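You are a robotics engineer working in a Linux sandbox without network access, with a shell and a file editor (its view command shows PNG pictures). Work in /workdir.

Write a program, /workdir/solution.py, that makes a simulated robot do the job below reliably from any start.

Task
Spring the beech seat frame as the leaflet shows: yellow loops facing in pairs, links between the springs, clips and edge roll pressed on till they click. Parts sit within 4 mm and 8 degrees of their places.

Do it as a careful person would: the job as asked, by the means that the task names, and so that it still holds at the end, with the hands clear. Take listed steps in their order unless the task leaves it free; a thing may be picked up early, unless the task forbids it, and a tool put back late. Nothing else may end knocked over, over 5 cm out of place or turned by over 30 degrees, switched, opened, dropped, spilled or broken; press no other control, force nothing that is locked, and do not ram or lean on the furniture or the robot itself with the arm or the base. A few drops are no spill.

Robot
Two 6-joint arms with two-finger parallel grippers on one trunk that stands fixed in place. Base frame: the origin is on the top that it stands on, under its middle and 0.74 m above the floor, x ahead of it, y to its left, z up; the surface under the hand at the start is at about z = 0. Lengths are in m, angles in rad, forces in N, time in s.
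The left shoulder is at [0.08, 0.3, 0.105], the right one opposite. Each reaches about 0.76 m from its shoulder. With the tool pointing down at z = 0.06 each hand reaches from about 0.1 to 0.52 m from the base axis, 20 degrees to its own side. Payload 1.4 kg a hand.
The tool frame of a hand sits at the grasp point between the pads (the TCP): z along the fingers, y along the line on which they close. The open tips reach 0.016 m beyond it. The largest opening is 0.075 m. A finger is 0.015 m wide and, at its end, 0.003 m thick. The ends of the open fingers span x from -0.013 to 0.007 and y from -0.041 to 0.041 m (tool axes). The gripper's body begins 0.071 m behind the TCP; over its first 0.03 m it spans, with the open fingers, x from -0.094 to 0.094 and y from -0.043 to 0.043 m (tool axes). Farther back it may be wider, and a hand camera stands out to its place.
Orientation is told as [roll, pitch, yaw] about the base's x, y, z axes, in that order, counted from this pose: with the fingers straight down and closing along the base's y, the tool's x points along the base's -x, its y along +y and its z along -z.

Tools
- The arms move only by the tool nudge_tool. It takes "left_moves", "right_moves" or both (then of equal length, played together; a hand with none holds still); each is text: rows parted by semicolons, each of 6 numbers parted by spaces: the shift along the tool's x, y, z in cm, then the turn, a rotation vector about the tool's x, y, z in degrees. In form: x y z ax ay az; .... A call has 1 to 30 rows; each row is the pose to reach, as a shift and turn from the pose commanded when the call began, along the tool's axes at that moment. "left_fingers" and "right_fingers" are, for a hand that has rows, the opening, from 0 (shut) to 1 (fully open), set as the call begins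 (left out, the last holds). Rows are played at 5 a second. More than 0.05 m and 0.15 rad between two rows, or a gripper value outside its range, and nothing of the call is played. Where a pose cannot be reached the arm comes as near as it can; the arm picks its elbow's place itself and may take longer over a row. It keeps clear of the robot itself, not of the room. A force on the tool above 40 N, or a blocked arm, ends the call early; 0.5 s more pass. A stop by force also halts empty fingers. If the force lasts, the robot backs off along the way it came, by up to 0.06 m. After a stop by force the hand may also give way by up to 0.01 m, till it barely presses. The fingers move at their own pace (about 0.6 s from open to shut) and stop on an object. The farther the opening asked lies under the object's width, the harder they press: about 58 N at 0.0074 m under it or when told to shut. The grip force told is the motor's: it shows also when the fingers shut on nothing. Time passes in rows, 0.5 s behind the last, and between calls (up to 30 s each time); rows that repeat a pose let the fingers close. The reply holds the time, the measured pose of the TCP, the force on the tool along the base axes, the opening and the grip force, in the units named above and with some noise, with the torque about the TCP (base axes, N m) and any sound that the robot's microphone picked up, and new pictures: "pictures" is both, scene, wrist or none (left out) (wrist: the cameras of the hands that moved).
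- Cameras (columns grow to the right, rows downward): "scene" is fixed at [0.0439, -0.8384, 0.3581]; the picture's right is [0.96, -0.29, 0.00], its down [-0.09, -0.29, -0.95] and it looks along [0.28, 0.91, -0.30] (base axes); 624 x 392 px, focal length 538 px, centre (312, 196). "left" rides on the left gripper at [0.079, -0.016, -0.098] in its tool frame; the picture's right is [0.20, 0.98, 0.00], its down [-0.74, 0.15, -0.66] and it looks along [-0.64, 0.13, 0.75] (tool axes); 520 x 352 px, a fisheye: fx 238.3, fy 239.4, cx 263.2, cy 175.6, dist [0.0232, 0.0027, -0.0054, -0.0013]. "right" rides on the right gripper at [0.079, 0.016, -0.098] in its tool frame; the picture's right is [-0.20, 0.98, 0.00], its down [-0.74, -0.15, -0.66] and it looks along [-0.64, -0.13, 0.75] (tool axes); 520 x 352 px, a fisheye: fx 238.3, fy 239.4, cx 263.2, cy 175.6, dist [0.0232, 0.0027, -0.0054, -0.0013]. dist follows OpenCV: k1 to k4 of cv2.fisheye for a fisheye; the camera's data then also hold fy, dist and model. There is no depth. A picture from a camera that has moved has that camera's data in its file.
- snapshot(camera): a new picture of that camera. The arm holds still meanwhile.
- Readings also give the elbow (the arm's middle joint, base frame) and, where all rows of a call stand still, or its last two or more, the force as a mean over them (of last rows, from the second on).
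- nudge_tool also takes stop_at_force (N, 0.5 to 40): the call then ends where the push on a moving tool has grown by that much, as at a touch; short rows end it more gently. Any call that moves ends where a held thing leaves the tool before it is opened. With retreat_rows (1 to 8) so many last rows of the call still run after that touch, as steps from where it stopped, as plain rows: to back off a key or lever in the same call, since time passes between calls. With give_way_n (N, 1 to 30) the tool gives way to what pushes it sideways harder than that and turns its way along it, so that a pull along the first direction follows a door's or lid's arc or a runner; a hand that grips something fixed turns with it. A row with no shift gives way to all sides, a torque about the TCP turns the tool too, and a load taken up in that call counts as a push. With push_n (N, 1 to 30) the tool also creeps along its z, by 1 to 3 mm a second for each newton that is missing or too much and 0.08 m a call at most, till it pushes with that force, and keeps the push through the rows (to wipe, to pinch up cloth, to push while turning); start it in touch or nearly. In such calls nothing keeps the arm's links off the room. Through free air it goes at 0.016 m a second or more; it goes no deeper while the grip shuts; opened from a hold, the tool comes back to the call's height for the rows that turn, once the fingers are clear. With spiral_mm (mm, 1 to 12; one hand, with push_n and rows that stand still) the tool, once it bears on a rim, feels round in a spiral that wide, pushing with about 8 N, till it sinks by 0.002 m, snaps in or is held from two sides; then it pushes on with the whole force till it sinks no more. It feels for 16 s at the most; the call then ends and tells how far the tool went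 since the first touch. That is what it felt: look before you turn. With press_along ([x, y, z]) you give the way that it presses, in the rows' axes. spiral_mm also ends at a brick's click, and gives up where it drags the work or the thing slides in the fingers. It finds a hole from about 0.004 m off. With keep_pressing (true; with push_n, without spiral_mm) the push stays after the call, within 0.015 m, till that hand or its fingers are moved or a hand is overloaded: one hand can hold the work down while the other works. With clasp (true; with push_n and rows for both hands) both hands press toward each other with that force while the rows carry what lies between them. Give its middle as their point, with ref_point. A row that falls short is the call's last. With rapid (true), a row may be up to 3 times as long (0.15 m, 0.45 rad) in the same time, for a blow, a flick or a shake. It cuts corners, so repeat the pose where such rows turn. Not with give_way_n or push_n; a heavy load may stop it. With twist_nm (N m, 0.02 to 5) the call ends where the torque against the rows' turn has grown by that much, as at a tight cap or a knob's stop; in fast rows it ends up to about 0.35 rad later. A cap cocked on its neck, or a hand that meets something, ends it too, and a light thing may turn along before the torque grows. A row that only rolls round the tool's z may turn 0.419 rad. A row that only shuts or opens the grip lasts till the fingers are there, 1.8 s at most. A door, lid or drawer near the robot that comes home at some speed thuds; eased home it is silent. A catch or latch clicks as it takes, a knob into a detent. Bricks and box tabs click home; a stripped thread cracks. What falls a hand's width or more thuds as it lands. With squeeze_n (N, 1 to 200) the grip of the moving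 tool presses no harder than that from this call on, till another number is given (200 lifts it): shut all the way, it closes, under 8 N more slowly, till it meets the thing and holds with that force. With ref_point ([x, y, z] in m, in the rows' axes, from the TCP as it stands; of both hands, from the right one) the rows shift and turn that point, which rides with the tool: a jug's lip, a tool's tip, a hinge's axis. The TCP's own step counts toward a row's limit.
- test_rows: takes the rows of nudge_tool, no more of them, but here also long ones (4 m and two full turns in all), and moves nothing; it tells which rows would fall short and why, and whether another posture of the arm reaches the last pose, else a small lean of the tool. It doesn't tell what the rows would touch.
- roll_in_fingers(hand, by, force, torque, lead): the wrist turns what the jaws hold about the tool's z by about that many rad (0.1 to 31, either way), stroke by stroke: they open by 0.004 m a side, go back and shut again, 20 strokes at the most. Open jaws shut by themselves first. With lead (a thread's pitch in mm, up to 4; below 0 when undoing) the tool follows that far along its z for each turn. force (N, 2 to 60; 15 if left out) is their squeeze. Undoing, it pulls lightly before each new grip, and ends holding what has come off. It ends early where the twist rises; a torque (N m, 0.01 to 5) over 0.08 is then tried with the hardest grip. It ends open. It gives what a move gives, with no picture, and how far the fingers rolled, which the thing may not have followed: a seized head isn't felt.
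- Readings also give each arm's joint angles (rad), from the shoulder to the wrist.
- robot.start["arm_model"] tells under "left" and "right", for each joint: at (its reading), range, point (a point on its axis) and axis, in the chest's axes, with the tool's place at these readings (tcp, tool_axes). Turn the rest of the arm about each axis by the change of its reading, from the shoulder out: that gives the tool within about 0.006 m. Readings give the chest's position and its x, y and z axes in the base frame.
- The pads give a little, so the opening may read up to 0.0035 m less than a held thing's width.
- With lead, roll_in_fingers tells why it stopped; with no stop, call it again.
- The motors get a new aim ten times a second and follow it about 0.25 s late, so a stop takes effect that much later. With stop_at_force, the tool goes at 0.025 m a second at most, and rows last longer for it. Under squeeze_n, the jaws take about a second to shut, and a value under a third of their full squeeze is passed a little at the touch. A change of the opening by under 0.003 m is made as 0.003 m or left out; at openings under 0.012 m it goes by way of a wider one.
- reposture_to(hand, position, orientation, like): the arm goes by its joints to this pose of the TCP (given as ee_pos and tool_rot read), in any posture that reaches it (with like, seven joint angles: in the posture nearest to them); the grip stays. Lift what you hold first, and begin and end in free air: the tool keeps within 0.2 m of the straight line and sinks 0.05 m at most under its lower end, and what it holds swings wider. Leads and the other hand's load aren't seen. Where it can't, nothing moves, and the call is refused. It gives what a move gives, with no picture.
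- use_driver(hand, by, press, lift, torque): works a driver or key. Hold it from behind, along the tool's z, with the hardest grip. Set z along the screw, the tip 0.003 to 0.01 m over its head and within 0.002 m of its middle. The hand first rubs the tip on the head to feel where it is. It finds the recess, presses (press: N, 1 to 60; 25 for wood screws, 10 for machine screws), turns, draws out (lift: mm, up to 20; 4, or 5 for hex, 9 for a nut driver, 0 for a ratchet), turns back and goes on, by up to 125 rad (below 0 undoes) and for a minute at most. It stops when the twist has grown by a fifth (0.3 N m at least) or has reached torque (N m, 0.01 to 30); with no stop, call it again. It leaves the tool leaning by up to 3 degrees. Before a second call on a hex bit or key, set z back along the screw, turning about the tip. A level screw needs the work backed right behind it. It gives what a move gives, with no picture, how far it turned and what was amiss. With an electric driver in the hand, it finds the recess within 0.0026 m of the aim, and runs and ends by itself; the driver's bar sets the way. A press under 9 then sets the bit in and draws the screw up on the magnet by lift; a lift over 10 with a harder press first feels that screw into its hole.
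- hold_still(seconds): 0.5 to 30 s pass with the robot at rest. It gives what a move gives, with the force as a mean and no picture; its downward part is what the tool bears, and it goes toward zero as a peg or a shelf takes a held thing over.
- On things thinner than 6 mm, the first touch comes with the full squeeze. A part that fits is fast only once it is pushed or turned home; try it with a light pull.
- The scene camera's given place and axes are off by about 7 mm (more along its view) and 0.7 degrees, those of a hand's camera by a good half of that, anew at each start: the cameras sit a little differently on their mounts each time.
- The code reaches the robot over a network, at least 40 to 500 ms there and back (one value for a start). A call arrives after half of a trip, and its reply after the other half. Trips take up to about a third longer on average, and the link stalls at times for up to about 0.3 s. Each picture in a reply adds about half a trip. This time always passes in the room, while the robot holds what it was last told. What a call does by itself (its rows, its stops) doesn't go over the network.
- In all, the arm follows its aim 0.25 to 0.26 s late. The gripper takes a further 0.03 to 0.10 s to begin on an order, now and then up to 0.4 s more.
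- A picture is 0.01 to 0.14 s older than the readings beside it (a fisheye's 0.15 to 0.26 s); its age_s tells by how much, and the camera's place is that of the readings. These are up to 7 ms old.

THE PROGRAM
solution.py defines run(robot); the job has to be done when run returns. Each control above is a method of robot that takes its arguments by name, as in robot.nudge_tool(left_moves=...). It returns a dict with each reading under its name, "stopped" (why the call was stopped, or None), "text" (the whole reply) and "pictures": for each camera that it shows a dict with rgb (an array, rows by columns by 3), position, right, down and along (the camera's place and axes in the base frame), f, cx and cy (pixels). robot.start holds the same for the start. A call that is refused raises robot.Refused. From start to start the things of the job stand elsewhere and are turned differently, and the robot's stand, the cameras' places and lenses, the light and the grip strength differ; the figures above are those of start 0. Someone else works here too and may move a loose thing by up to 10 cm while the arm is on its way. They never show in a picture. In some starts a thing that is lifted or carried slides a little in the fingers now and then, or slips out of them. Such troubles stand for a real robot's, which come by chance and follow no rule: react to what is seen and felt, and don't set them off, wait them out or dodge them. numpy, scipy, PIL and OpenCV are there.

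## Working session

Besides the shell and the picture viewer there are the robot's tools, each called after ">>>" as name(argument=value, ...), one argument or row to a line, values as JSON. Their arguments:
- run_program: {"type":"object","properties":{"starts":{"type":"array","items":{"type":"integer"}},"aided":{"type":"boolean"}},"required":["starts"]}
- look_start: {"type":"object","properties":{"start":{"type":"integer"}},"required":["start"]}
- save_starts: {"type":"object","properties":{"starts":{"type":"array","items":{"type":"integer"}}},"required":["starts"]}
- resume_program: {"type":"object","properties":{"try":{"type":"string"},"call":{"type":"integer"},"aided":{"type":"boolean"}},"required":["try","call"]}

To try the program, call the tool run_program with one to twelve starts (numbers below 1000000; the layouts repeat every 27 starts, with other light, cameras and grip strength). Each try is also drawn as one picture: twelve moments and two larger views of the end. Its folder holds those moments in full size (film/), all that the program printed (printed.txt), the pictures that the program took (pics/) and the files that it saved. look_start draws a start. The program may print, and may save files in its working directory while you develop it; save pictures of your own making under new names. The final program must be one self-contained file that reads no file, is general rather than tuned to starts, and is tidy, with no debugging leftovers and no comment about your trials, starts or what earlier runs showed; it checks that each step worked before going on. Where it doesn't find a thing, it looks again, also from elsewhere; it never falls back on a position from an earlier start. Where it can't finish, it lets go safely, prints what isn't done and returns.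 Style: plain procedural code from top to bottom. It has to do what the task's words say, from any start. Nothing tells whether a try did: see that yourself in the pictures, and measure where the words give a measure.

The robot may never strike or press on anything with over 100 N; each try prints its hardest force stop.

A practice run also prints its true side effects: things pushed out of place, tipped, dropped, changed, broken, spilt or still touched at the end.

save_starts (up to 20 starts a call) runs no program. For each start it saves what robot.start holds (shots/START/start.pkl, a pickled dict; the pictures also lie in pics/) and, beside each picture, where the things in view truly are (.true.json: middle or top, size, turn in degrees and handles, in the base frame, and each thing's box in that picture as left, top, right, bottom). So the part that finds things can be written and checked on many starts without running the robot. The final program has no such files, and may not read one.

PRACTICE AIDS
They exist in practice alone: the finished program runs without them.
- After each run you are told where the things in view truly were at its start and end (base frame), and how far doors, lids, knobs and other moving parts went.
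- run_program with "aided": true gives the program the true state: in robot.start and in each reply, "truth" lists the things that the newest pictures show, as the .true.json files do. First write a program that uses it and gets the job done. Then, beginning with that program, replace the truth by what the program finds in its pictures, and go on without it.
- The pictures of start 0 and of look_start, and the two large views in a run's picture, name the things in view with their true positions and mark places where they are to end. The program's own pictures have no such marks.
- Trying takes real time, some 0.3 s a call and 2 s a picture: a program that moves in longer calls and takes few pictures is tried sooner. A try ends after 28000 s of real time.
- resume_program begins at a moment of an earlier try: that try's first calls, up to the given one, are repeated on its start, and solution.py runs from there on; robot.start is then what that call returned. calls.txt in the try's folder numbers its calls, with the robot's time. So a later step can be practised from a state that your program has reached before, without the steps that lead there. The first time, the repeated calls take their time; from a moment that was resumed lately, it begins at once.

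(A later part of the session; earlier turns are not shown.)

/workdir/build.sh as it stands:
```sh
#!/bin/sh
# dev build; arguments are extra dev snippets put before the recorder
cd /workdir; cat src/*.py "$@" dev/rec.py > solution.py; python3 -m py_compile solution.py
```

```bash
cd /workdir && cat src/b_shapes.py src/c_sight.py src/e_plan.py
```

```text
# ---------------------------------------------------------------- shapes (m)

WIRE = 0.002
FRAME_TOP, POCKET_FLOOR, BOARD_TOP = 0.032, 0.0275, 0.020
POCKETS = (-0.093, -0.031, 0.031, 0.093)
SPRING_END, PEG_X, PEG_Y = 0.11025, 0.110, -0.146


def box(x0, x1, y0, y1, z0, z1):
    return np.array([(x, y, z) for x in (x0, x1) for y in (y0, y1) for z in (z0, z1)])


def ring(x, y, z, radius):
    angles = np.arange(20) * np.pi / 10
    return np.c_[x + radius * np.cos(angles), y + radius * np.sin(angles), np.full(20, z)]


def rounded_box(x, y, z0, z1, radius):
    ball = np.concatenate([ring(0, 0, radius * np.sin(a), radius * np.cos(a))[::2] for a in np.linspace(-1.5, 1.5, 7)])
    core = box(radius - x, x - radius, radius - y, y - radius, z0 + radius, z1 - radius)
    return (core[:, None] + ball).reshape(-1, 3)


def middle_of(shape):
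    return shift(*shape['pieces'][0].mean(0))


def border(x, y, z, count=24, middle=0.0):
    """Points round a rectangle of half sizes x and y."""
    corners = np.array([(-x, -y), (x, -y), (x, y), (-x, y), (-x, -y)]) + (0, middle)
    arc = np.r_[0, np.cumsum(length(np.diff(corners, axis=0)))]
    stops = (np.arange(count) + 0.5) * arc[-1] / count
    return np.c_[np.interp(stops, arc, corners[:, 0]), np.interp(stops, arc, corners[:, 1]), np.full(count, z)]


# A shape is made of convex 'pieces' or of a bent 'line', and may bear 'details' of other colours. Its 'marks' tell which colour
# shows where, and 'period' is the turn after which it looks the same. It is first noticed by the colour at its 'key' point,
# as a patch of at least 'area', whose middle lies about 'scatter' from that point.
# 'grips' lists the hand's level pose on it, the width held and a penalty; 'tips' is how low the fingers reach on it.
# 'entry' is how far it sinks into its seat from the first touch.

def frame_shape():
    """Origin on the table in the middle of the opening, x along the pocket rails, the pegs at -y."""
    pieces = [box(s * 0.132, s * 0.160, -0.160, 0.140, 0, FRAME_TOP) for s in (-1, 1)]
    lands = np.r_[-0.16, np.add.outer(POCKETS, (-0.0235, 0.0235)).ravel(), 0.16].reshape(-1, 2)
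    holes = []
    for s, outer in ((-1, 0.160), (1, 0.140)):
        pieces += [box(-0.16, 0.16, s * 0.09, s * outer, 0, POCKET_FLOOR),
                   box(-0.16, 0.16, s * 0.1138, s * outer, 0, FRAME_TOP)]
        pieces += [box(x0, x1, s * 0.09, s * 0.115, 0.02, FRAME_TOP) for x0, x1 in lands]
        holes += [(ring(x, s * (SPRING_END + y), z, 0.0032), 'hole')
                  for x in POCKETS for y, z in ((-0.01, POCKET_FLOOR), (0.01, FRAME_TOP))]
    pieces += [np.r_[ring(x, PEG_Y, FRAME_TOP, 0.004), ring(x, PEG_Y, 0.043, 0.004)] for x in (-PEG_X, PEG_X)]
    marks = dict(wood=np.r_[border(0.152, 0.142, FRAME_TOP, 32, -0.01), border(0.14, 0.098, 0.03, 32)],
                 table=np.r_[border(0.18, 0.17, 0.016, 32, -0.01), border(0.112, 0.07, 0.016)])
    return dict(name='frame', colour='wood', pieces=pieces, details=holes, marks=marks, period=2 * np.pi,
                key=('wood', (0, 0, FRAME_TOP)), area=0.006, scatter=0.07, tips=0.014,
                grips=[(flat(x, y, np.pi / 2), 0.028, 10 * abs(y + 0.01)) for x in (-0.146, 0.146) for y in (-0.055, -0.01, 0.035)])


def board_shape():
    """The board that holds the clips: origin on the table under its middle, y along it."""
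    marks = dict(wood=np.r_[border(0.05, 0.084, BOARD_TOP), border(0.002, 0.08, BOARD_TOP, 8)],
                 table=border(0.069, 0.104, 0.01))
    return dict(name='board', colour='wood', pieces=[box(-0.055, 0.055, -0.09, 0.09, 0, BOARD_TOP)], marks=marks,
                period=np.pi, key=('wood', (0, 0, BOARD_TOP)), area=0.003, scatter=0.03)


def spring_shape():
    """Origin under its middle, y along it, the yellow loop at +x."""
    pitch, radius, arm = 0.0245, 0.01225, 0.0076
    angles = np.linspace(-np.pi / 2, np.pi / 2, 14)
    line = [(-0.018, -SPRING_END)]
    for loop in range(-4, 5):
        side = 1 - 2 * (loop % 2)
        line += [(side * (arm + radius * np.cos(a)), loop * pitch + radius * np.sin(a)) for a in angles]
    line = np.array(line + [(-0.018, SPRING_END)])
    arc = np.r_[0, np.cumsum(length(np.diff(line, axis=0)))]
    x, y = (np.interp(np.linspace(0, arc[-1], 200), arc, column) for column in line.T)
    line = np.c_[x, y, np.interp(np.abs(y), (0.041, 0.049, 0.0735, 0.086), (0.0186, 0.0168, 0.0059, WIRE))]
    marks = dict(wire=line[::3], yellow=line[96:104], table=line[::11] * (-1, 1, 1) * (0.4, 1, 1))
    grips = [(shift(out * (1 - 2 * (loop % 2)), loop * pitch), 0.0285, abs(loop) + 300 * out)
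             for loop in (0, -1, 1) for out in (0, 0.004)]
    return dict(name='spring', colour='wire', line=line, marks=marks, period=2 * np.pi,
                key=('yellow', (0.016, 0, 0.0186)), area=0.00003, scatter=0.002,
                count=4, grips=grips, tips=0.010, entry=0.0045, clicks=False)


def clip_shape():
    """Origin in the middle of its body's underside, x along it."""
    pins = [np.r_[ring(x, 0, 0.001, 0.0027), ring(x, 0, -0.011, 0.0027), ring(x, 0, -0.014, 0.0012)] for x in (-0.01, 0.01)]
    return dict(name='clip', colour='white', pieces=[rounded_box(0.016, 0.008, 0, 0.012, 0.0018)] + pins, period=np.pi,
                count=8, grips=[(shift(), 0.016, 0), (turn(2, np.pi / 2), 0.032, 0.3)], tips=0.003, entry=0.014, clicks=True)


def link_shape():
    """Origin under its middle, x along it."""
    feet = [np.r_[ring(x, 0, 0.01, 0.008), ring(x, 0, 0.003, 0.008), ring(x, 0, 0, 0.006)] for x in (-0.0226, 0.0226)]
    marks = dict(red=border(0.028, 0.005, 0.017, 16), table=border(0.042, 0.02, 0.01))
    return dict(name='link', colour='red', pieces=[rounded_box(0.032, 0.009, 0.0088, 0.019, 0.002)] + feet, marks=marks,
                period=np.pi, key=('red', (0, 0, 0.015)), area=0.0004, scatter=0.008,
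                count=4, grips=[(shift(), 0.018, 0), (turn(2, np.pi / 2), 0.064, 0.8)], tips=0.0105, entry=0.0088, clicks=False)


def roll_shape():
    """Origin in the middle of its underside, x along it."""
    arc = np.linspace(0, np.pi, 13)
    profile = [(-0.0124, 0), (0.0124, 0), *zip(0.0124 * np.cos(arc), 0.016 + 0.009 * np.sin(arc))]
    marks = dict(blue=np.r_[border(0.148, 0.006, 0.015), [(-0.15, 0, 0.015), (0.15, 0, 0.015)] * 3],
                 table=np.r_[border(0.17, 0.027, 0.012), [(-0.168, 0, 0.012), (0.168, 0, 0.012)] * 3])
    grips = [(shift(x), 0.025, 80 * abs(x)) for x in (0, -0.035, 0.035, -0.07, 0.07)]
    return dict(name='edge roll', colour='blue', pieces=[np.array([(x, y, z) for x in (-0.155, 0.155) for y, z in profile])],
                marks=marks, period=np.pi, key=('blue', (0, 0, 0.015)), area=0.0015, scatter=0.04,
                count=1, grips=grips, tips=0.005, entry=0.012, clicks=True)


def tumbled(shape, quarters, sunk=0.0):
    """What shows of a clip or link that has rolled about its length and rests on a level top; 'lie' is its pose there."""
    pieces = [apply(turn(0, quarters * np.pi / 2), corners) for corners in shape['pieces']]
    offset = np.array([0, -pieces[0][:, 1].mean(), -np.concatenate(pieces)[:, 2].min() - sunk])
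    return dict(colour=shape['colour'], pieces=[np.maximum(corners + offset, (-1, -1, 0)) for corners in pieces],
                lie=shift(*offset) @ turn(0, quarters * np.pi / 2), middle=pieces[0][:, 2].mean() + offset[2], sunk=sunk)


FINGER = 1e-3 * np.array([(15.8, 6.3, 0.2, 2.8, -3.6, 0.1), (4.6, 6.3, 0.2, 4.7, -14.2, 0.1), (-9.5, 6.3, 0.8, 7.2, -26.8, 0.7),
                          (-53.2, 6.3, 3.6, 25.2, -58.7, 2.8), (-64.0, 6.3, 4.5, 25.5, -63.0, 4.5)])
GRIPPER_BODY = dict(pieces=[box(-0.07, 0.007, -0.075, 0.075, -0.095, -0.0635)])


def finger_shape(width, sections=FINGER):
    """Both fingers in the tool's axes, from their three-cornered sections."""
    slices = [[np.array([(x, side * (width / 2 + y), z) for x, y in ((front, inner), (front, outer), (back, heel))])
               for z, front, inner, outer, back, heel in sections] for side in (-1, 1)]
    return dict(colour='dark', pieces=[np.r_[a, b] for finger in slices for a, b in zip(finger, finger[1:])])


FRAME, BOARD, SPRING = frame_shape(), board_shape(), spring_shape()
CLIP, LINK, ROLL = clip_shape(), link_shape(), roll_shape()

CLIP['lies'] = [tumbled(CLIP, quarters) for quarters in range(3)] + [tumbled(CLIP, 0, 0.014)]
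LINK['lies'] = [tumbled(LINK, quarters) for quarters in range(3)]

# What the other hand sees of them while they are held by their ends.
CLIP['top'] = dict(colour='bright', pieces=[rounded_box(0.016, 0.008, 0.007, 0.012, 0.0018)])
LINK['top'] = dict(colour='red', pieces=[rounded_box(0.032, 0.009, 0.012, 0.019, 0.002)])

SLOTS = [shift(x, y, BOARD_TOP) for x in (-0.028, 0.028) for y in (-0.069, -0.023, 0.023, 0.069)]

# The leaflet's steps: which kind of part goes to which poses on the frame.
STEPS = [(SPRING, [flat(x, 0, 0, POCKET_FLOOR) for x in POCKETS[::2]]),
         (SPRING, [flat(x, 0, np.pi, POCKET_FLOOR) for x in POCKETS[1::2]]),
         (CLIP, [flat(x, y, np.pi / 2, FRAME_TOP) for x in POCKETS for y in (-SPRING_END, SPRING_END)]),
         (LINK, [shift(x, 0, 0.039) for x in (-0.062, 0.062)]),
         (LINK, [shift(0, y, 0.039) for y in (-0.0245, 0.0245)]),
         (ROLL, [shift(0, PEG_Y, FRAME_TOP)])]


# ---------------------------------------------------------------- pictures

def ramp(value, low, high):
    return np.clip((value - low) / (high - low), 0, 1)


def colour_classes(rgb):
    """How much each pixel is of each material, judged against the green of the table. Beech may be overexposed."""
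    smooth = cv2.GaussianBlur(rgb, (0, 0), 0.7)
    logs, burnt = np.log(smooth + 4), ramp(smooth[..., 0], 230, 250)
    hue = np.dstack([logs[..., 0] - logs[..., 1], logs[..., 2] - logs[..., 1], logs[..., 1]])
    green, usable = np.array([-0.19, -0.17, 4.7]), hue[(hue[..., 2] > 3.6) & (burnt == 0)]
    table = usable[(usable[:, :2].sum(1) < -0.2) & (usable[:, :2].max(1) < 0.06)]
    for spread in (0.1, 0.06, 0):
        if len(table) > 500:
            green = np.median(table, axis=0)
        table = usable[length(usable[:, :2] - green[:2]) < spread]
    red, blue, light = np.moveaxis(hue - green, -1, 0).astype(np.float32)
    lit = ramp(light, -1.5, -1.1)
    table = ramp(np.hypot(red, blue), 0.2, 0.08) * lit * (1 - burnt)
    lemon = -blue - 1.2 * red
    yellow = ramp(lemon, -0.2, 0.0) * ramp(red, 0.05, 0.2) * ramp(light + 2.5 * np.maximum(lemon, 0), -0.3, 0.0)
    scarlet = ramp(red + 0.5 * blue, 0.45, 0.75)
    sky = ramp(blue - red, 0.03, 0.18) * ramp(blue, 0.08, 0.2) * lit
    steel = cv2.GaussianBlur(np.where(yellow > 0.5, 0.3, np.maximum(blue, -0.2) - 0.16 * light), (0, 0), 0.8)
    streak = cv2.morphologyEx(steel, cv2.MORPH_TOPHAT, cv2.getStructuringElement(cv2.MORPH_ELLIPSE, (15, 15)))
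    white = ramp(red - blue + 0.15 * light, 0.42, 0.17) * ramp(red + blue, 0.1, 0.22) * (1 - sky) * ramp(light, -1.1, -0.7)
    wood = np.maximum(ramp(red - blue, 0.15, 0.4) * (1 - yellow) * lit, burnt * ramp(blue, 0.14, 0.04)) * (1 - scarlet)
    return dict(table=table, yellow=yellow, red=scarlet, blue=sky, dark=ramp(light, -0.05, -0.5), wood=wood, white=white,
                wire=ramp(streak, 0.02, 0.08) * ramp(light - 2 * yellow, 0.3, 0), streak=cv2.GaussianBlur(streak, (0, 0), 1),
                hole=ramp(light, 0.2, -0.5), bright=white * ramp(light, 0, 0.25))


def camera_pose(picture):
    pose = shift(*picture['position'])
    u, _, vt = np.linalg.svd(np.array([picture['right'], picture['down'], picture['along']]).T)
    pose[:3, :3] = u @ vt
    return pose


def make_view(picture, camera):
    colours = {name: share.astype(np.float16) for name, share in colour_classes(picture['rgb'].astype(np.float32)).items()}
    return dict(camera=camera, rgb=picture['rgb'], colours=colours, dist=np.array(picture['dist']),
                focal=np.array([picture['f'], picture['fy']]), centre=np.array([picture['cx'], picture['cy']]))


def project(view, points):
    local = (points - view['camera'][:3, 3]) @ view['camera'][:3, :3]
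    radius = np.maximum(np.hypot(local[..., 0], local[..., 1]), 1e-9)
    angle = np.arctan2(radius, local[..., 2])
    square = np.minimum(angle, 1.25) ** 2
    bent = angle * (1 + square * np.polyval(view['dist'][::-1], square))
    return local[..., :2] * (bent / radius)[..., None] * view['focal'] + view['centre']


def sample(image, pixels):
    pixels = pixels.astype(np.float32)
    return cv2.remap(image.astype(np.float32), pixels[..., 0], pixels[..., 1], cv2.INTER_LINEAR)


# ---------------------------------------------------------------- outlines

NARROW, WIDE, WIDEST = (5, 3, 2, 2), (12, 9, 6, 4, 3, 2, 2), (24, 18, 12, 9, 6, 4, 3, 2, 2)


def rim(view, corners, spacing=2.5):
    """Points along the silhouette of a convex piece, and their tangents."""
    rays = unit(corners - view['camera'][:3, 3])
    ahead = unit(rays.mean(0))
    across = unit(np.cross(view['camera'][:3, 1], ahead))
    plane = np.c_[rays @ across, rays @ np.cross(ahead, across)] / np.maximum(rays @ ahead, 0.01)[:, None]
    order = cv2.convexHull(plane.astype(np.float32), returnPoints=False)[:, 0]
    order = np.r_[order, order[0]]
    arc = np.r_[0, np.cumsum(length(np.diff(rays[order], axis=0)))]
    count = max(8, int(arc[-1] * view['focal'][0] / spacing))
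    stops = (np.arange(count) + 0.5) * arc[-1] / count
    leg = np.searchsorted(arc, stops) - 1
    tangents = corners[order[leg + 1]] - corners[order[leg]]
    share = (stops - arc[leg]) / (arc[leg + 1] - arc[leg])
    return corners[order[leg]] + tangents * share[:, None], unit(tangents)


def paint(mask, view, shape, pose):
    """Mark the pixels that a shape covers."""
    for corners in shape.get('pieces', ()):
        loop = project(view, rim(view, apply(pose, corners), 2.0)[0])
        cv2.fillPoly(mask, [np.round(loop * 16).astype(np.int32)], 1, shift=4)
    if 'line' in shape:
        line = apply(pose, shape['line'])
        thick = int(2 * WIRE * view['focal'][0] / length(line - view['camera'][:3, 3]).min() + 1)
        cv2.polylines(mask, [np.round(project(view, line) * 16).astype(np.int32)], False, 1, min(thick, 30), shift=4)
    return mask


def blank(view):
    return np.zeros(view['rgb'].shape[:2], np.uint8)


def blind_spot(view, tool, width):
    """Pixels outside the lens's circle or taken up by the hand."""
    rows, columns = np.indices(view['rgb'].shape[:2])
    mask = (np.hypot(columns - view['centre'][0], rows - view['centre'][1]) > 1.07 * view['focal'][0]).astype(np.uint8)
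    return paint(paint(mask, view, GRIPPER_BODY, tool), view, finger_shape(width), tool)


def clear_pixels(view, covers=()):
    """Where neither the lens's rim, the hand, nor one of the given things is in the way."""
    mask = view['blind'].copy()
    for shape, pose in covers:
        paint(mask, view, shape, pose)
    return 1 - cv2.dilate(mask, np.ones((5, 5), np.uint8))


def edge_model(view, shape, pose, clear, reach):
    """Visible edge points of a shape: place, pixel, outward normal and material. Holes are left out while the search is wide."""
    groups = []
    if 'line' in shape:
        line = apply(pose, shape['line'])
        groups.append(((line, unit(np.gradient(line, axis=0))), 'streak'))
    groups += [(rim(view, apply(pose, corners)), shape['colour']) for corners in shape.get('pieces', ())]
    groups += [(rim(view, apply(pose, corners), 1.8), colour) for corners, colour in shape.get('details', ())
               if colour != 'hole' or reach <= 4]
    points = np.concatenate([edge[0] for edge, _ in groups])
    tangents = np.concatenate([edge[1] for edge, _ in groups])
    colours = np.concatenate([[colour] * len(edge[0]) for edge, colour in groups])
    pixels = project(view, points)
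    along = unit(project(view, points + 1e-5 * tangents) - pixels)
    normals = np.c_[along[:, 1], -along[:, 0]]
    keep = sample(clear, pixels[None])[0] > 0.9
    if len(shape.get('pieces', ())) > 1:
        own = paint(blank(view), view, shape, pose)
        keep &= (sample(own, (pixels + 1.7 * normals)[None])[0] < 0.3) | (colours != shape['colour'])
    return points[keep], pixels[keep], normals[keep], colours[keep]


def find_edges(view, pixels, normals, colours, reach, clear):
    """Offset along each normal to where the material ends, or to the middle of a wire, and how plain that is."""
    steps = np.arange(-reach - 2, reach + 2.1, 0.5)
    probes = pixels[:, None] + normals[:, None] * steps[:, None]
    profile = sample(view['rgb'], probes)
    material = np.zeros(probes.shape[:2], np.float32)
    for colour in set(colours):
        material[colours == colour] = sample(view['colours'][colour], probes[colours == colour])
    slope = length(profile[:, 5:-3] - profile[:, 3:-5])
    drop = np.clip(material[:, :-8] - material[:, 8:], 0, 1)
    wire = colours == 'streak'
    slope[wire], drop[wire] = 200 * material[wire, 4:-4], ramp(material[wire, 4:-4], 0.03, 0.12)
    drop *= sample(clear, probes)[:, 4:-4]
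    steps = steps[4:-4]
    peaks = (slope[:, 1:-1] >= slope[:, :-2]) & (slope[:, 1:-1] >= slope[:, 2:])
    plain = (np.minimum(slope / 15, 1) * drop)[:, 1:-1] * peaks
    best = np.argmax(plain * np.sqrt(slope[:, 1:-1]) / (1 + (steps[1:-1] / reach) ** 2), axis=1)
    rows = np.arange(len(best))
    before, at, after = (slope[rows, best + k] for k in range(3))
    offset = steps[best + 1] + 0.25 * np.clip((after - before) / np.maximum(2 * at - before - after, 1e-3), -1, 1)
    return offset, ramp(plain[rows, best], 0.12, 0.4)


def fit(views, shape, guess, spread, covers=(), reaches=WIDE[1:], about=None):
    """Refine a pose on the shape's edges.

    spread holds the guess's uncertainty (three shifts, three turns) in the axes of the pose 'about'.
    Returns the pose, how many edge points were expected and seen, their ratio, and the covariance in those axes.
    """
    about = guess if about is None else about
    local, spread = inv(about) @ guess, np.array(spread)
    clears = [clear_pixels(view, covers) for view in views]
    nudges = [from_vector(1e-5 * row) for row in np.eye(6)]
    change = np.zeros(6)
    for reach in reaches:
        base = about @ from_vector(change)
        slopes, offsets, weights = [], [], []
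        for view, clear in zip(views, clears):
            points, pixels, normals, colours = edge_model(view, shape, base @ local, clear, reach)
            if len(points) < 3:
                continue
            offset, weight = find_edges(view, pixels, normals, colours, reach, clear)
            moved = np.array([project(view, apply(base @ nudge @ inv(base), points)) for nudge in nudges])
            slopes.append(np.einsum('knd,nd->nk', moved - pixels, normals) / 1e-5 * spread)
            offsets.append(offset)
            weights.append(weight)
        if not slopes:
            return dict(pose=guess, expected=0, seen=0, share=0.0, covariance=np.diag(spread ** 2))
        slopes, offsets, weights = (np.concatenate(x) for x in (slopes, offsets, weights))
        step = np.zeros(6)
        for scale in np.geomspace(reach / 1.5, reach / 5, 4):
            weight = weights / (1 + ((offsets - slopes @ step) / scale) ** 2) / max(1.0, reach / 3) ** 2
            information = slopes.T * weight @ slopes + np.eye(6)
            step = np.linalg.solve(information, slopes.T * weight @ offsets - change / spread)
        change = to_vector(from_vector(change) @ from_vector(step * spread))
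    seen = np.sum((np.abs(offsets - slopes @ step) < 1.0) & (weights > 0.3))
    return dict(pose=about @ from_vector(change) @ local, expected=len(offsets), seen=seen, share=seen / len(offsets),
                covariance=np.linalg.inv(information) * np.outer(spread, spread))


# ---------------------------------------------------------------- searching

CELL, MAP_CORNER = 0.003, np.array([-0.1, -0.81])
MAP_POINTS = MAP_CORNER + CELL * np.stack(np.meshgrid(np.arange(300), np.arange(540)), axis=-1)
RANDOM = np.random.default_rng(0)


def evidence(view, colour):
    """1 where a colour shows, -1 where another does, 0 where the picture tells nothing."""
    return (2 * view['colours'][colour].astype(np.float32) - 1) * (1 - view['blind'])


def overhead(view, colour, height):
    """The evidence for a colour on a level plane, as a map."""
    return sample(evidence(view, colour), project(view, np.dstack([MAP_POINTS, np.full(MAP_POINTS.shape[:2], height)])))


def patches(view, colour, height, area):
    """Middles of the patches of a colour on a level plane that are larger than an area."""
    _, _, stats, middles = cv2.connectedComponentsWithStats((overhead(view, colour, height) > 0).astype(np.uint8))
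    return MAP_CORNER + CELL * middles[1:][stats[1:, cv2.CC_STAT_AREA] * CELL ** 2 > area]


def spots(view, shape):
    return patches(view, shape['key'][0], shape['key'][1][2], shape['area'])


def overlap(view, shape, pose):
    """How well a shape's silhouette and the patch of its colour there cover each other, up to 1."""
    own = paint(blank(view), view, shape, pose)
    near = cv2.dilate(own, np.ones((13, 13), np.uint8)) > view['blind']
    shown = view['colours'][shape['colour']][near].astype(float)
    return np.minimum(shown, own[near]).sum() / (np.maximum(shown, own[near]).sum() + 20)


def best_match(view, shape, spot):
    """The level pose near a spot that agrees best with a shape's marks, and its score up to 1."""
    images = {colour: cv2.GaussianBlur(evidence(view, colour), (0, 0), 0.7) for colour in shape['marks']}
    key, scatter = np.array(shape['key'][1]) * (1, 1, 0), np.array([shape['scatter'], shape['scatter'], 0.2])
    tries = np.c_[spot + scatter[:2] * RANDOM.normal(size=(1500, 2)), RANDOM.uniform(-np.pi, np.pi, 1500)]
    for shrink in (0.5, 0.25, 0.12, 0.06, 0.03):
        heading, scores = np.exp(1j * tries[:, 2:]), 0
        for colour, marks in shape['marks'].items():
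            places = (marks - key)[:, :2] @ (1, 1j) * heading + tries[:, :1] + 1j * tries[:, 1:2]
            points = np.dstack([places.real, places.imag, np.broadcast_to(marks[:, 2], places.shape)])
            scores = scores + sample(images[colour], project(view, points)).mean(1) / len(images)
        best = tries[np.argsort(-scores)[:25]]
        tries = np.r_[best, np.repeat(best, 20, axis=0) + shrink * scatter * RANDOM.normal(size=(500, 3))]
    return flat(*best[0]) @ shift(*-key), scores.max()


def hunt(views, shape, guess, spread):
    """Fit a clip or link whose pose is only roughly known: many poses are first shaken till they lie within its colour."""
    about, spread = guess @ middle_of(shape), np.repeat(spread, 3)
    points = np.concatenate([(0.85 * corners + 0.15 * corners.mean(0))[::7] for corners in shape['pieces']]) - middle_of(shape)[:3, 3]
    images = [cv2.GaussianBlur(evidence(view, shape['colour']), (0, 0), 1) for view in views]
    best = spread * RANDOM.normal(size=(150, 1, 6))
    for shrink in np.geomspace(1, 0.05, 16):
        tries = np.concatenate([best, best + shrink * np.minimum(spread, 0.5) * RANDOM.normal(size=(150, 11, 6))], 1).reshape(-1, 6)
        placed = apply(about, points @ Rotation.from_rotvec(-tries[:, 3:]).as_matrix() + tries[:, None, :3])
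        scores = np.mean([sample(image, project(view, placed)).mean(1) for view, image in zip(views, images)], 0)
        scores = (scores - 0.02 * length(tries / spread) ** 2).reshape(150, -1)
        best = tries.reshape(150, -1, 6)[np.arange(150), scores.argmax(1), None]
    poses = [about @ from_vector(change) @ inv(middle_of(shape)) for change in best[np.argsort(-scores.max(1))[:8], 0]]
    fits = [fit(views, shape, pose, np.minimum(spread, 0.3) / 2, reaches=WIDE[2:]) for pose in poses]
    scores = [(found['share'] + np.mean([overlap(view, shape, found['pose']) for view in views])) / 2 for found in fits]
    return max(scores), fits[np.argmax(scores)]['pose']


# ---------------------------------------------------------------- choosing arm and grasp

HOVER, TIGHT, NEVER = 0.035, 0.008, 100.0
HAND = np.r_[border(0.096, 0.045, -0.068), border(0.104, 0.045, -0.1), border(0.04, 0.077, -0.06) - (0.032, 0, 0)]
TRUNK = [ring(0, 0, 0.6, 0.06)] + [piece + BASE[side] * (1, 1, 0) for side in SIDES for piece in
                                   (box(-0.04, 0.04, -0.102, 0.102, 0, 0.055), ring(0, 0, 0.17, 0.056), ring(0, 0, 0.6, 0.045))]


def opening_for(width, spare=0.014):
    return min(width + spare, 0.075)


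def finger_points(width):
    """Points on the outer edges of both fingers."""
    levels = np.array([0.0158, 0.012, 0.006, 0, -0.01, -0.018, -0.025, -0.033, -0.04, -0.05])
    front, _, outer, back, heel = (np.interp(-levels, -FINGER[:, 0], column) for column in FINGER.T[1:])
    return np.concatenate([np.c_[x, side * (width / 2 + y), levels] for side in (-1, 1) for x, y in ((front, outer), (back, heel))])


def grasps_of(shape):
    """The ways to hold a part: the tool's pose on it, the width held, and a penalty."""
    grasps, own = [], relief([(shape, shift(0.4))])
    for place, width, penalty in shape['grips']:
        for half in (0, np.pi):
            for lean in np.radians(np.arange(-40, 46, 5)):
                tool = place @ turn(2, half) @ turn(1, -lean) @ TOOL_DOWN @ shift(0.001, 0, -0.009)
                tool[2, 3] += shape['tips'] - apply(tool, finger_points(width))[:, 2].min()
                if (clearance(own, shift(0.4) @ tool, HAND) > -0.005
                        and clearance(own, shift(0.4) @ tool, finger_points(opening_for(width) + 0.004)) > 0):
                    grasps.append(dict(tool=tool, width=width, penalty=penalty + (lean / 0.6) ** 2))
    return grasps


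def to_cells(points):
    return (points[..., :2] - MAP_CORNER) / CELL


def solids(shape):
    return shape['pieces'] if 'pieces' in shape else [shape['line'][k:k + 5] + WIRE * UP for k in range(0, 196, 4)]


def footprint(shape, spare):
    """Points that cover the underside of a shape and a little more."""
    corners = np.concatenate(solids(shape))
    size, lowest = np.abs(corners[:, :2]).max(0) + spare, corners[:, 2].min()
    return np.concatenate([border(*size * scale, lowest, 60) for scale in (1, 0.6, 0.2)])


def relief(placed):
    """Height map of these shapes at their poses and of the robot's trunk."""
    heights = np.zeros(MAP_POINTS.shape[:2], np.float32)
    pieces = [apply(pose, corners) for shape, pose in placed for corners in solids(shape)]
    for corners in sorted(pieces + TRUNK, key=lambda corners: corners[:, 2].max()):
        cv2.fillConvexPoly(heights, cv2.convexHull(np.round(to_cells(corners)).astype(np.int32)), corners[:, 2].max())
    return cv2.dilate(heights, np.ones((3, 3), np.uint8))


def height_under(heights, points):
    cells = np.clip(np.round(to_cells(points)).astype(int), 0, np.array(heights.shape[::-1]) - 1)
    return heights[cells[..., 1], cells[..., 0]]


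def clearance(heights, poses, points):
    """For each pose, the least height of its points over a map."""
    points = points @ poses[..., :3, :3].swapaxes(-1, -2) + poses[..., None, :3, 3]
    return (points[..., 2] - height_under(heights, points)).min(-1)


def effort(poses, grasps, heights):
    """How awkward each grasp is at each of a part's poses, as an array by arm, pose and grasp."""
    costs = np.zeros((2, len(poses), len(grasps)))
    for k, grasp in enumerate(grasps):
        tools = np.array(poses) @ grasp['tool']
        hand = np.r_[HAND, finger_points(opening_for(grasp['width']))]
        body, fingers = clearance(heights, tools, HAND), clearance(heights, tools, finger_points(opening_for(grasp['width'], TIGHT)))
        costs[:, :, k] = (grasp['penalty'] + NEVER * (np.minimum(body, fingers) < 0.001) + ramp(body, 0.012, 0)
                          + 4 * (clearance(heights, tools, hand) < 0.001)
                          + 3 * ramp(clearance(WORLD['unknown'], tools, hand), 0, -0.03))
        for arm, side in enumerate(SIDES):
            spare = np.minimum(margin(side, tools), margin(side, shift(z=HOVER) @ tools) + 0.03)
            costs[arm, :, k] += NEVER * (spare < 0.07) + ramp(spare, 0.3, 0.07)
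    return costs


def cramped(pose):
    """How near a place is to the robot's mast and columns, from 0 to 1."""
    return ramp(length(pose[:2, 3] - [(0, 0), BASE['left'][:2], BASE['right'][:2]]).min(), 0.23, 0.15)


def alike(shape, pose):
    """The poses in which a part looks the same."""
    return [pose @ turn(2, yaw) for yaw in np.arange(0, 6, shape['period'])]


def free_places(shape, heights):
    """Poses on the bare table where a part could be set down."""
    poses = np.array([flat(*place) for place in RANDOM.uniform((0.1, -0.7, -np.pi), (0.55, 0.7, np.pi), (4000, 3))])
    return poses[clearance(np.maximum(heights, WORLD['unknown']), poses, footprint(shape, 0.02) * (1, 1, 0)) >= 0][:400]
```

```bash
cd /workdir && ./build.sh dev/tumble.py && sed -n 1,200p dev/rec.py | head -60; cat tmp/lg.sh; cat tmp/h3.py; cat dev/droptest2.py
```

```text
# ---- dev recorder (never part of the final program)
import pickle as _pk, builtins as _bi, traceback as _tb, copy as _cp
_LOG = open('log.txt', 'w')
DUMP = dict(views=[])
def log(*a):
    with np.printoptions(precision=4, suppress=True, linewidth=200):
        _bi.print('[%d]' % len(_CALLS), *a, file=_LOG, flush=True)
_CALLS = []
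def _strip(r):
    r = dict(r)
    r['pictures'] = {c: {k: v for k, v in p.items() if k != 'rgb'} for c, p in r.get('pictures', {}).items()}
    return r
def _state():
    return _cp.deepcopy((BELIEF, ARMS_light(), [{k: v for k, v in dict(p, shape=p['shape']['name']).items() if k not in ('grasps', 'shunned')} for p in PARTS], WORLD['board']))
def ARMS_light(): return {s: {k: v for k, v in a.items() if k != 'held'} for s, a in ARMS.items()}
class _Rec:
    def __init__(s, robot):
        s._r = robot; s.start = robot.start; s.Refused = robot.Refused
    def __getattr__(s, name):
        def call(**kw):
            if name == 'snapshot': DUMP['views'].append((len(_CALLS) + 1, _state()))
            try:
                r = getattr(s._r, name)(**kw)
            except s._r.Refused as e:
                _CALLS.append((name, kw, {'refused': str(e)})); log('REFUSED', name, e); raise
            _CALLS.append((name, kw, _strip(r)))
            if name != 'snapshot':
                extra = [l for l in r['text'].split('\n') if not l.startswith(('time', 'left_', 'right_', 'chest', 'left joints', 'right joints'))]
                if extra or r.get('stopped'): log('TEXT', extra, r.get('stopped'))
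            return r
        return call
_inner_run = run
def run(robot):
    rec = _Rec(robot)
    try:
        _inner_run(rec)
    except Exception:
        log(_tb.format_exc()); _bi.print('CRASH', _tb.format_exc()[-600:])
    finally:
        DUMP['end'] = _state(); DUMP['unknown'] = WORLD['unknown']
        if 'cal' in DUMP: del DUMP['cal']
        _pk.dump((_strip(robot.start), _CALLS, DUMP), open('calls.pkl', 'wb'))
#!/bin/sh
# compact log: lg.sh RUN [from] [to]
awk -v a=${2:-0} -v b=${3:-9999} '{n=substr($1,2)+0} n>=a && n<=b' runs/$1/log.txt | grep -v -E "learn .* chi [0-9]\.[0-9] share (0\.[89]|1)" | sed -E 's/ +/ /g; s/\[ /[/g; s/ \]/]/g' | cut -c1-${W:-130}
exec(open('/workdir/dev/env.py').read())
log=lambda *a:None
ims=[]
for a in sys.argv[1:]:
    run,cs=a.split(':')
    for c in cs.split(','):
        v=at(run,int(c)); part=next(p for p in PARTS if p['rest'] in SIDES)
        sc,X=hunt([v],part['shape']['top'],where(part),(0.008,0.05)); print(c,round(sc,2),to_vector(inv(where(part))@X)*1e3)
        u,w=project(v,X[:3,3]).astype(int); u=int(np.clip(u,80,440)); w=int(np.clip(w,70,282))
        ims.append(label(draw(v,[(part['shape']['top'],X)],crop=(u-80,w-70,u+80,w+70),s=2),'%s:%s %.2f'%(run[-2:],c,sc)))
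mont(ims,'tmp/m.png',4,1)

_lift, _grip, _DROP = lift, grip, dict(armed=None, n={}, rng=None)
def grip(part, side, grasp, skew=0.0):
    ok = _grip(part, side, grasp, skew)
    if _DROP['rng'] is None:
        _DROP['rng'] = np.random.default_rng(int(abs(BELIEF['mean'][-3]) * 1e7))
    if ok and part['shape'] is not FRAME and not part['fallen'] and 'bound' not in part:
        name = part['shape']['name']
        n = _DROP['n'][name] = _DROP['n'].get(name, 0) + 1
        if n in dict(clip=(2,), link=(1, 2), spring=()).get(name, (1,)):
            _DROP['armed'] = (part, grasp)
    return ok
def lift(side, height=HOVER):
    armed, _DROP['armed'] = _DROP['armed'], None
    ok = _lift(side, height)
    if armed:
        part, grasp = armed
        rng = _DROP['rng']
        move = np.r_[rng.normal(size=2) * 0.003, rng.uniform(0, 0.03)]
        slide(side, shift(*move) @ tool_now(side) @ turn(1, rng.normal() * 0.05) @ turn(0, rng.normal() * 0.05), step=0.01, fade=(0,))
        log('DROPTEST', part['shape']['name'], where(part)[:3, 3])
        set_fingers(side, opening_for(grasp['width']))
        if where(part)[2, 3] <= 0.045:
            _lift(side, 0.02)
        set_fingers(side, 0)
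        return False
    return ok
del STEPS[4]
del STEPS[2][1][2:]
def run(robot):
    SESSION['robot'] = robot
    note(robot.start)
    for side in SIDES:
        find_mount(side, robot.start['pictures'][side])
        anchor(side)
    views = survey()
    map_obstacles(views)
    calibrate(views)
    take_stock(views)
    for shape, seats in STEPS:
        print(shape['name'], fill(shape, seats))
    for side in SIDES:
        park(side)
```

```bash
cd /workdir && sed -i 's/^TUMBLE = .*/TUMBLE = (CLIP, LINK, CLIP)/' dev/tumble.py && ./build.sh dev/tumble.py && sed -n 1,60p dev/fake.py && cat tmp/fakeall.sh
```

```text
# offline stand-in: python3 dev/fake.py LAYOUT [events]; events like move:frame:12 (at pick n), drop:3, slip:5
import os,sys,pickle,runpy,time,numpy as np,cv2
from scipy.spatial.transform import Rotation as Ro
lay=int(sys.argv[1]); EV=[e.split(':') for e in sys.argv[2:]]
d='/tmp/fake/%d'%lay; os.makedirs(d,exist_ok=True); os.chdir(d)
g=runpy.run_path('/workdir/solution.py')['run'].__globals__; globals().update({k:v for k,v in g.items() if not k.startswith('_') and k!='run'})
L=pickle.load(open('/workdir/dev/layouts.pkl','rb'))[lay]; rng=np.random.default_rng(lay)
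B=L['clips'][0]@shift(0.028,-0.069,-0.02)
W=dict(frame=L['frame'],board=B,table=np.eye(4))
P=[dict(shape=S,pose=X,on='table') for S,l in((SPRING,L['springs']),(LINK,L['links']),(ROLL,L['roll'])) for X in l]+[dict(shape=CLIP,pose=x,on='board') for x in SLOTS]
COL=dict(wood=(215,180,135),white=(200,205,205),red=(190,60,45),blue=(90,125,165),dark=(45,45,45),hole=(40,30,20))
def at(p): return W[p['on']]@p['pose']
def _margin(q): return np.minimum(np.minimum(q - JOINT_LOW, JOINT_HIGH - q).min(-1), q[..., 2] - ELBOW_BEND - 0.2)
class R:
    Refused=KeyError
    def __init__(s):
        st=pickle.load(open(f'/workdir/shots/{lay}/start.pkl','rb')); s.st=st; s.w={}; s.cmd={}; s.M={}; s.t=0; s.picks=0; s.n=0; s.pics=0
        for h in SIDES: W[h]=s.cmd[h]=read_pose(st,h); s.w[h]=0.075; s.M[h]=inv(W[h])@camera_pose(st['pictures'][h])
        s.start=dict(s.reply(),pictures={h:s.pic(h) for h in SIDES})
    def pic(s,h):
        s.pics+=1; p=s.st['pictures'][h]; C=W[h]@s.M[h]; im=np.zeros((704,1040,3),np.uint8); im[:]=(88,110,92)
        v=dict(camera=C,dist=np.array(p['dist']),focal=2*np.array([p['f'],p['fy']]),centre=2*np.array([p['cx'],p['cy']])+.5)
        def poly(c,col):
            if ((c-C[:3,3])@C[:3,2]).max()<0.01: return
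            cv2.fillPoly(im,[np.round((project(v,rim(v,c,3)[0]))*16).astype(np.int32)],col,shift=4)
        def show(S,X):
            for c in S.get('pieces',()): poly(apply(X,c),COL[S['colour']])
            for c,k in S.get('details',()): poly(apply(X,c),COL[k])
            if 'line' in S:
                l=apply(X,S['line']); px=np.round(project(v,l)*16).astype(int); z=length(l-C[:3,3])
                for i in range(199):
                    if (l[i]-C[:3,3])@C[:3,2]>0.02: cv2.line(im,tuple(px[i]),tuple(px[i+1]),(225,190,50) if 94<=i<105 else (62,65,70),max(1,int(.004*v['focal'][0]/z[i])),shift=4)
        show(FRAME,W['frame']); show(BOARD,W['board'])
        for q in sorted(P,key=lambda q:at(q)[2,3]-0.01*length(at(q)[:3,3]-C[:3,3])):
            show(bulk(q['shape']) if q['on'] in('frame','board') else q['shape'],at(q))
        show(finger_shape(s.w[h]),W[h])
        im=cv2.GaussianBlur(cv2.resize(im,(520,352),interpolation=cv2.INTER_AREA),(0,0),.7)
        im=np.clip(im+rng.normal(size=im.shape)*2,0,255).astype(np.uint8)
        if os.environ.get('PICS'): cv2.imwrite('%03d.png'%s.n,im[...,::-1])
        return dict(p,rgb=im,position=C[:3,3],right=C[:3,0],down=C[:3,1],along=C[:3,2])
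    def reply(s,heard=None,stopped=None):
        r=dict(stopped=stopped,text='time'+('\nheard: '+heard if heard else ''),pictures={},time=s.t); s.n+=1
        if heard: r['heard']=heard
        for h in SIDES:
            r.update({h+'_ee_pos':W[h][:3,3],h+'_tool_rot':Ro.from_matrix((W[h]@TOOL_DOWN)[:3,:3]).as_euler('xyz'),h+'_grip_width':s.w[h],h+'_grip_force':0,h+'_joint angles':[0]*7,h+'_force':[0,0,0]})
        return r
    def snapshot(s,camera): s.n+=1; return dict(pictures={camera:s.pic(camera)},text='')
    def reposture_to(s,hand,position,orientation,like=None):
        X=shift(*position); X[:3,:3]=Ro.from_euler('xyz',orientation).as_matrix(); W[hand]=s.cmd[hand]=X@TOOL_DOWN; return s.reply()
    def test_rows(s,**k): return s.reply()
    def seat(s,p):
        for S,seats in STEPS:
            for x in seats:
                if S is p['shape']:
                    for y in alike(S,x):
                        e=to_vector(inv(W['frame']@y)@at(p))
                        if length(e[:2])<.012 and abs(e[5])<.3 and e[2]<0.016: return y,length(e[:2])
        return None,1
    def free(s,p,fall=False):
        y,e=s.seat(p)
#!/bin/sh
cd /workdir; echo "$@" | tr ' ' '\n' | OMP_NUM_THREADS=1 xargs -P2 -I{} sh -c 'python3 dev/fake.py {} 2>&1 | tr "\n" "|" | cut -c1-250; echo " $(grep -E -o "DRAW|STUCK|SEARCH [a-z]*|AGAIN|FAILED|SKEW|REOPENED|NOT HOME" /tmp/fake/{}/log.txt | sort | uniq -c | tr -s " " | tr "\n" ",")"' | paste - - 
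```

>>> run_program(
  starts=[0,3,7,11],
)

```text
start 0: the program ran to its end; ended at 592 s after 227 calls; force stops 0; side effects: none; picture: runs/052_start0/film.png
truly, at the start (base frame, m): beech seat frame middle [0.32, 0.131, 0.022], turned 102.0 degrees; zigzag spring middle [0.255, 0.474, 0.01], turned -8.0 degrees; zigzag spring middle [0.339, 0.472, 0.01], turned 0.0 degrees; zigzag spring middle [0.431, 0.491, 0.01], turned -179.0 degrees; zigzag spring middle [0.503, 0.458, 0.01], turned -2.0 degrees; spring link middle [0.356, -0.218, 0.01], turned -91.0 degrees; spring link middle [0.413, -0.17, 0.01], turned -102.0 degrees; spring link middle [0.471, -0.177, 0.01], turned -76.0 degrees; spring link middle [0.548, -0.21, 0.01], turned 174.0 degrees; spring clip middle [0.242, -0.203, 0.019], turned -91.0 degrees; spring clip middle [0.241, -0.249, 0.019], turned -91.0 degrees; spring clip middle [0.24, -0.295, 0.019], turned -91.0 degrees; spring clip middle [0.24, -0.341, 0.019], turned -91.0 degrees; spring clip middle [0.298, -0.204, 0.019], turned -91.0 degrees; spring clip middle [0.297, -0.25, 0.019], turned -91.0 degrees; spring clip middle [0.296, -0.296, 0.019], turned -91.0 degrees
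truly, at the end (base frame, m): beech seat frame middle [0.32, 0.131, 0.022], turned 102.0 degrees; zigzag spring middle [0.255, 0.474, 0.01], turned -8.0 degrees; zigzag spring middle [0.339, 0.472, 0.01], turned 0.0 degrees; zigzag spring middle [0.431, 0.491, 0.01], turned -179.0 degrees; zigzag spring middle [0.503, 0.458, 0.01], turned -2.0 degrees; spring link middle [0.356, -0.218, 0.01], turned -91.0 degrees; spring link middle [0.428, -0.363, 0.01], turned 150.0 degrees; spring link middle [0.471, -0.177, 0.01], turned -76.0 degrees; spring link middle [0.548, -0.21, 0.01], turned 174.0 degrees; spring clip middle [0.221, 0.016, 0.033], turned 102.0 degrees; spring clip middle [0.24, -0.295, 0.019], turned -91.0 degrees; spring clip middle [0.208, 0.076, 0.033], turned -78.0 degrees; spring clip middle [0.297, -0.204, 0.019], turned -91.0 degrees; spring clip middle [0.297, -0.25, 0.019], turned -91.0 degrees; spring clip middle [0.296, -0.296, 0.019], turned -91.0 degrees; spring clip middle [0.295, -0.342, 0.019], turned -91.0 degrees

start 3: the program ran to its end; ended at 542 s after 207 calls; force stops 0; side effects: none; picture: runs/052_start3/film.png
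truly, at the start (base frame, m): beech seat frame middle [0.345, 0.027, 0.022], turned -91.0 degrees; zigzag spring middle [0.153, 0.339, 0.01], turned 0.0 degrees; zigzag spring middle [0.299, 0.374, 0.01], turned 12.0 degrees; zigzag spring middle [0.397, 0.348, 0.01], turned -5.0 degrees; zigzag spring middle [0.498, 0.416, 0.01], turned 8.0 degrees; spring link middle [0.367, -0.301, 0.01], turned 156.0 degrees; spring link middle [0.555, -0.373, 0.01], turned -88.0 degrees; spring link middle [0.596, -0.237, 0.01], turned -85.0 degrees; spring link middle [0.493, -0.283, 0.01], turned -68.0 degrees; spring clip middle [0.208, -0.269, 0.019], turned -111.0 degrees; spring clip middle [0.192, -0.312, 0.019], turned -111.0 degrees; spring clip middle [0.176, -0.355, 0.019], turned -111.0 degrees; spring clip middle [0.159, -0.398, 0.019], turned -111.0 degrees; spring clip middle [0.261, -0.289, 0.019], turned -111.0 degrees; spring clip middle [0.244, -0.332, 0.019], turned -111.0 degrees; spring clip middle [0.228, -0.375, 0.019], turned -111.0 degrees
truly, at the end (base frame, m): beech seat frame middle [0.345, 0.027, 0.022], turned -91.0 degrees; zigzag spring middle [0.153, 0.339, 0.01], turned 0.0 degrees; zigzag spring middle [0.299, 0.374, 0.01], turned 12.0 degrees; zigzag spring middle [0.397, 0.348, 0.01], turned -5.0 degrees; zigzag spring middle [0.498, 0.416, 0.01], turned 8.0 degrees; spring link middle [0.366, 0.004, 0.01], turned -126.0 degrees; spring link middle [0.555, -0.373, 0.01], turned -88.0 degrees; spring link middle [0.596, -0.237, 0.01], turned -85.0 degrees; spring link middle [0.493, -0.283, 0.01], turned -68.0 degrees; spring clip middle [0.245, 0.121, 0.033], turned -90.0 degrees; spring clip middle [0.191, -0.312, 0.019], turned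 -111.0 degrees; spring clip middle [0.175, -0.355, 0.019], turned -111.0 degrees; spring clip middle [0.159, -0.398, 0.019], turned -111.0 degrees; spring clip middle [0.26, -0.289, 0.019], turned -111.0 degrees; spring clip middle [0.243, -0.332, 0.019], turned -111.0 degrees; spring clip middle [0.244, 0.059, 0.033], turned 89.0 degrees

start 7: the program ran to its end; ended at 552 s after 197 calls; force stops 0; side effects: none; picture: runs/052_start7/film.png
truly, at the start (base frame, m): beech seat frame middle [0.367, 0.252, 0.022], turned -93.0 degrees; zigzag spring middle [0.209, 0.589, 0.01], turned 5.0 degrees; zigzag spring middle [0.319, 0.564, 0.01], turned -20.0 degrees; zigzag spring middle [0.432, 0.594, 0.01], turned 2.0 degrees; zigzag spring middle [0.6, 0.654, 0.01], turned 14.0 degrees; spring link middle [0.359, -0.099, 0.01], turned -75.0 degrees; spring link middle [0.531, -0.188, 0.01], turned -94.0 degrees; spring link middle [0.563, -0.05, 0.01], turned 132.0 degrees; spring link middle [0.427, -0.223, 0.01], turned -48.0 degrees; spring clip middle [0.18, -0.079, 0.019], turned -64.0 degrees; spring clip middle [0.2, -0.121, 0.019], turned -64.0 degrees; spring clip middle [0.22, -0.162, 0.019], turned -64.0 degrees; spring clip middle [0.24, -0.203, 0.019], turned -64.0 degrees; spring clip middle [0.231, -0.055, 0.019], turned -64.0 degrees; spring clip middle [0.251, -0.096, 0.019], turned -64.0 degrees; spring clip middle [0.271, -0.138, 0.019], turned -64.0 degrees
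truly, at the end (base frame, m): beech seat frame middle [0.367, 0.252, 0.022], turned -93.0 degrees; zigzag spring middle [0.209, 0.589, 0.01], turned 5.0 degrees; zigzag spring middle [0.319, 0.564, 0.01], turned -20.0 degrees; zigzag spring middle [0.432, 0.594, 0.01], turned 2.0 degrees; zigzag spring middle [0.6, 0.654, 0.01], turned 14.0 degrees; spring link middle [0.435, -0.297, 0.01], turned 138.0 degrees; spring link middle [0.531, -0.188, 0.01], turned -94.0 degrees; spring link middle [0.563, -0.05, 0.01], turned 132.0 degrees; spring link middle [0.427, -0.223, 0.01], turned -48.0 degrees; spring clip middle [0.269, 0.289, 0.033], turned 86.0 degrees; spring clip middle [0.272, 0.351, 0.033], turned -93.0 degrees; spring clip middle [0.251, -0.096, 0.019], turned -64.0 degrees; spring clip middle [0.271, -0.138, 0.019], turned -64.0 degrees; spring clip middle [0.29, -0.181, 0.019], turned -64.0 degrees; edge roll middle [0.355, 0.035, 0.013], turned -3.0 degrees; wing nut middle [0.24, -0.572, 0.01], turned -90.0 degrees

start 11: the program ran to its end; ended at 598 s after 220 calls; force stops 0; side effects: none; picture: runs/052_start11/film.png
truly, at the start (base frame, m): beech seat frame middle [0.32, 0.029, 0.022], turned 82.0 degrees; zigzag spring middle [0.259, 0.396, 0.01], turned -6.0 degrees; zigzag spring middle [0.332, 0.361, 0.01], turned 0.0 degrees; zigzag spring middle [0.405, 0.337, 0.01], turned 4.0 degrees; zigzag spring middle [0.5, 0.362, 0.01], turned 4.0 degrees; spring link middle [0.352, -0.304, 0.01], turned -113.0 degrees; spring link middle [0.559, -0.319, 0.01], turned -77.0 degrees; spring link middle [0.55, -0.175, 0.01], turned -99.0 degrees; spring link middle [0.468, -0.337, 0.01], turned -124.0 degrees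; spring clip middle [0.205, -0.294, 0.019], turned -95.0 degrees; spring clip middle [0.201, -0.34, 0.019], turned -95.0 degrees; spring clip middle [0.198, -0.386, 0.019], turned -95.0 degrees; spring clip middle [0.194, -0.431, 0.019], turned -95.0 degrees; spring clip middle [0.261, -0.298, 0.019], turned -95.0 degrees; spring clip middle [0.257, -0.344, 0.019], turned -95.0 degrees; spring clip middle [0.254, -0.39, 0.019], turned -95.0 degrees
truly, at the end (base frame, m): beech seat frame middle [0.32, 0.029, 0.022], turned 82.0 degrees; zigzag spring middle [0.259, 0.396, 0.01], turned -6.0 degrees; zigzag spring middle [0.332, 0.361, 0.01], turned 0.0 degrees; zigzag spring middle [0.405, 0.337, 0.01], turned 4.0 degrees; zigzag spring middle [0.5, 0.362, 0.01], turned 4.0 degrees; spring link middle [0.173, 0.492, 0.01], turned 160.0 degrees; spring link middle [0.559, -0.319, 0.01], turned -77.0 degrees; spring link middle [0.55, -0.175, 0.01], turned -99.0 degrees; spring link middle [0.468, -0.337, 0.01], turned -124.0 degrees; spring clip middle [0.205, -0.294, 0.019], turned -95.0 degrees; spring clip middle [0.201, -0.34, 0.019], turned -95.0 degrees; spring clip middle [0.198, -0.386, 0.019], turned -95.0 degrees; spring clip middle [0.194, -0.431, 0.019], turned -95.0 degrees; spring clip middle [0.261, -0.298, 0.019], turned -95.0 degrees; spring clip middle [0.257, -0.344, 0.019], turned -95.0 degrees; spring clip middle [0.197, 0.014, 0.033], turned -98.0 degrees
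```

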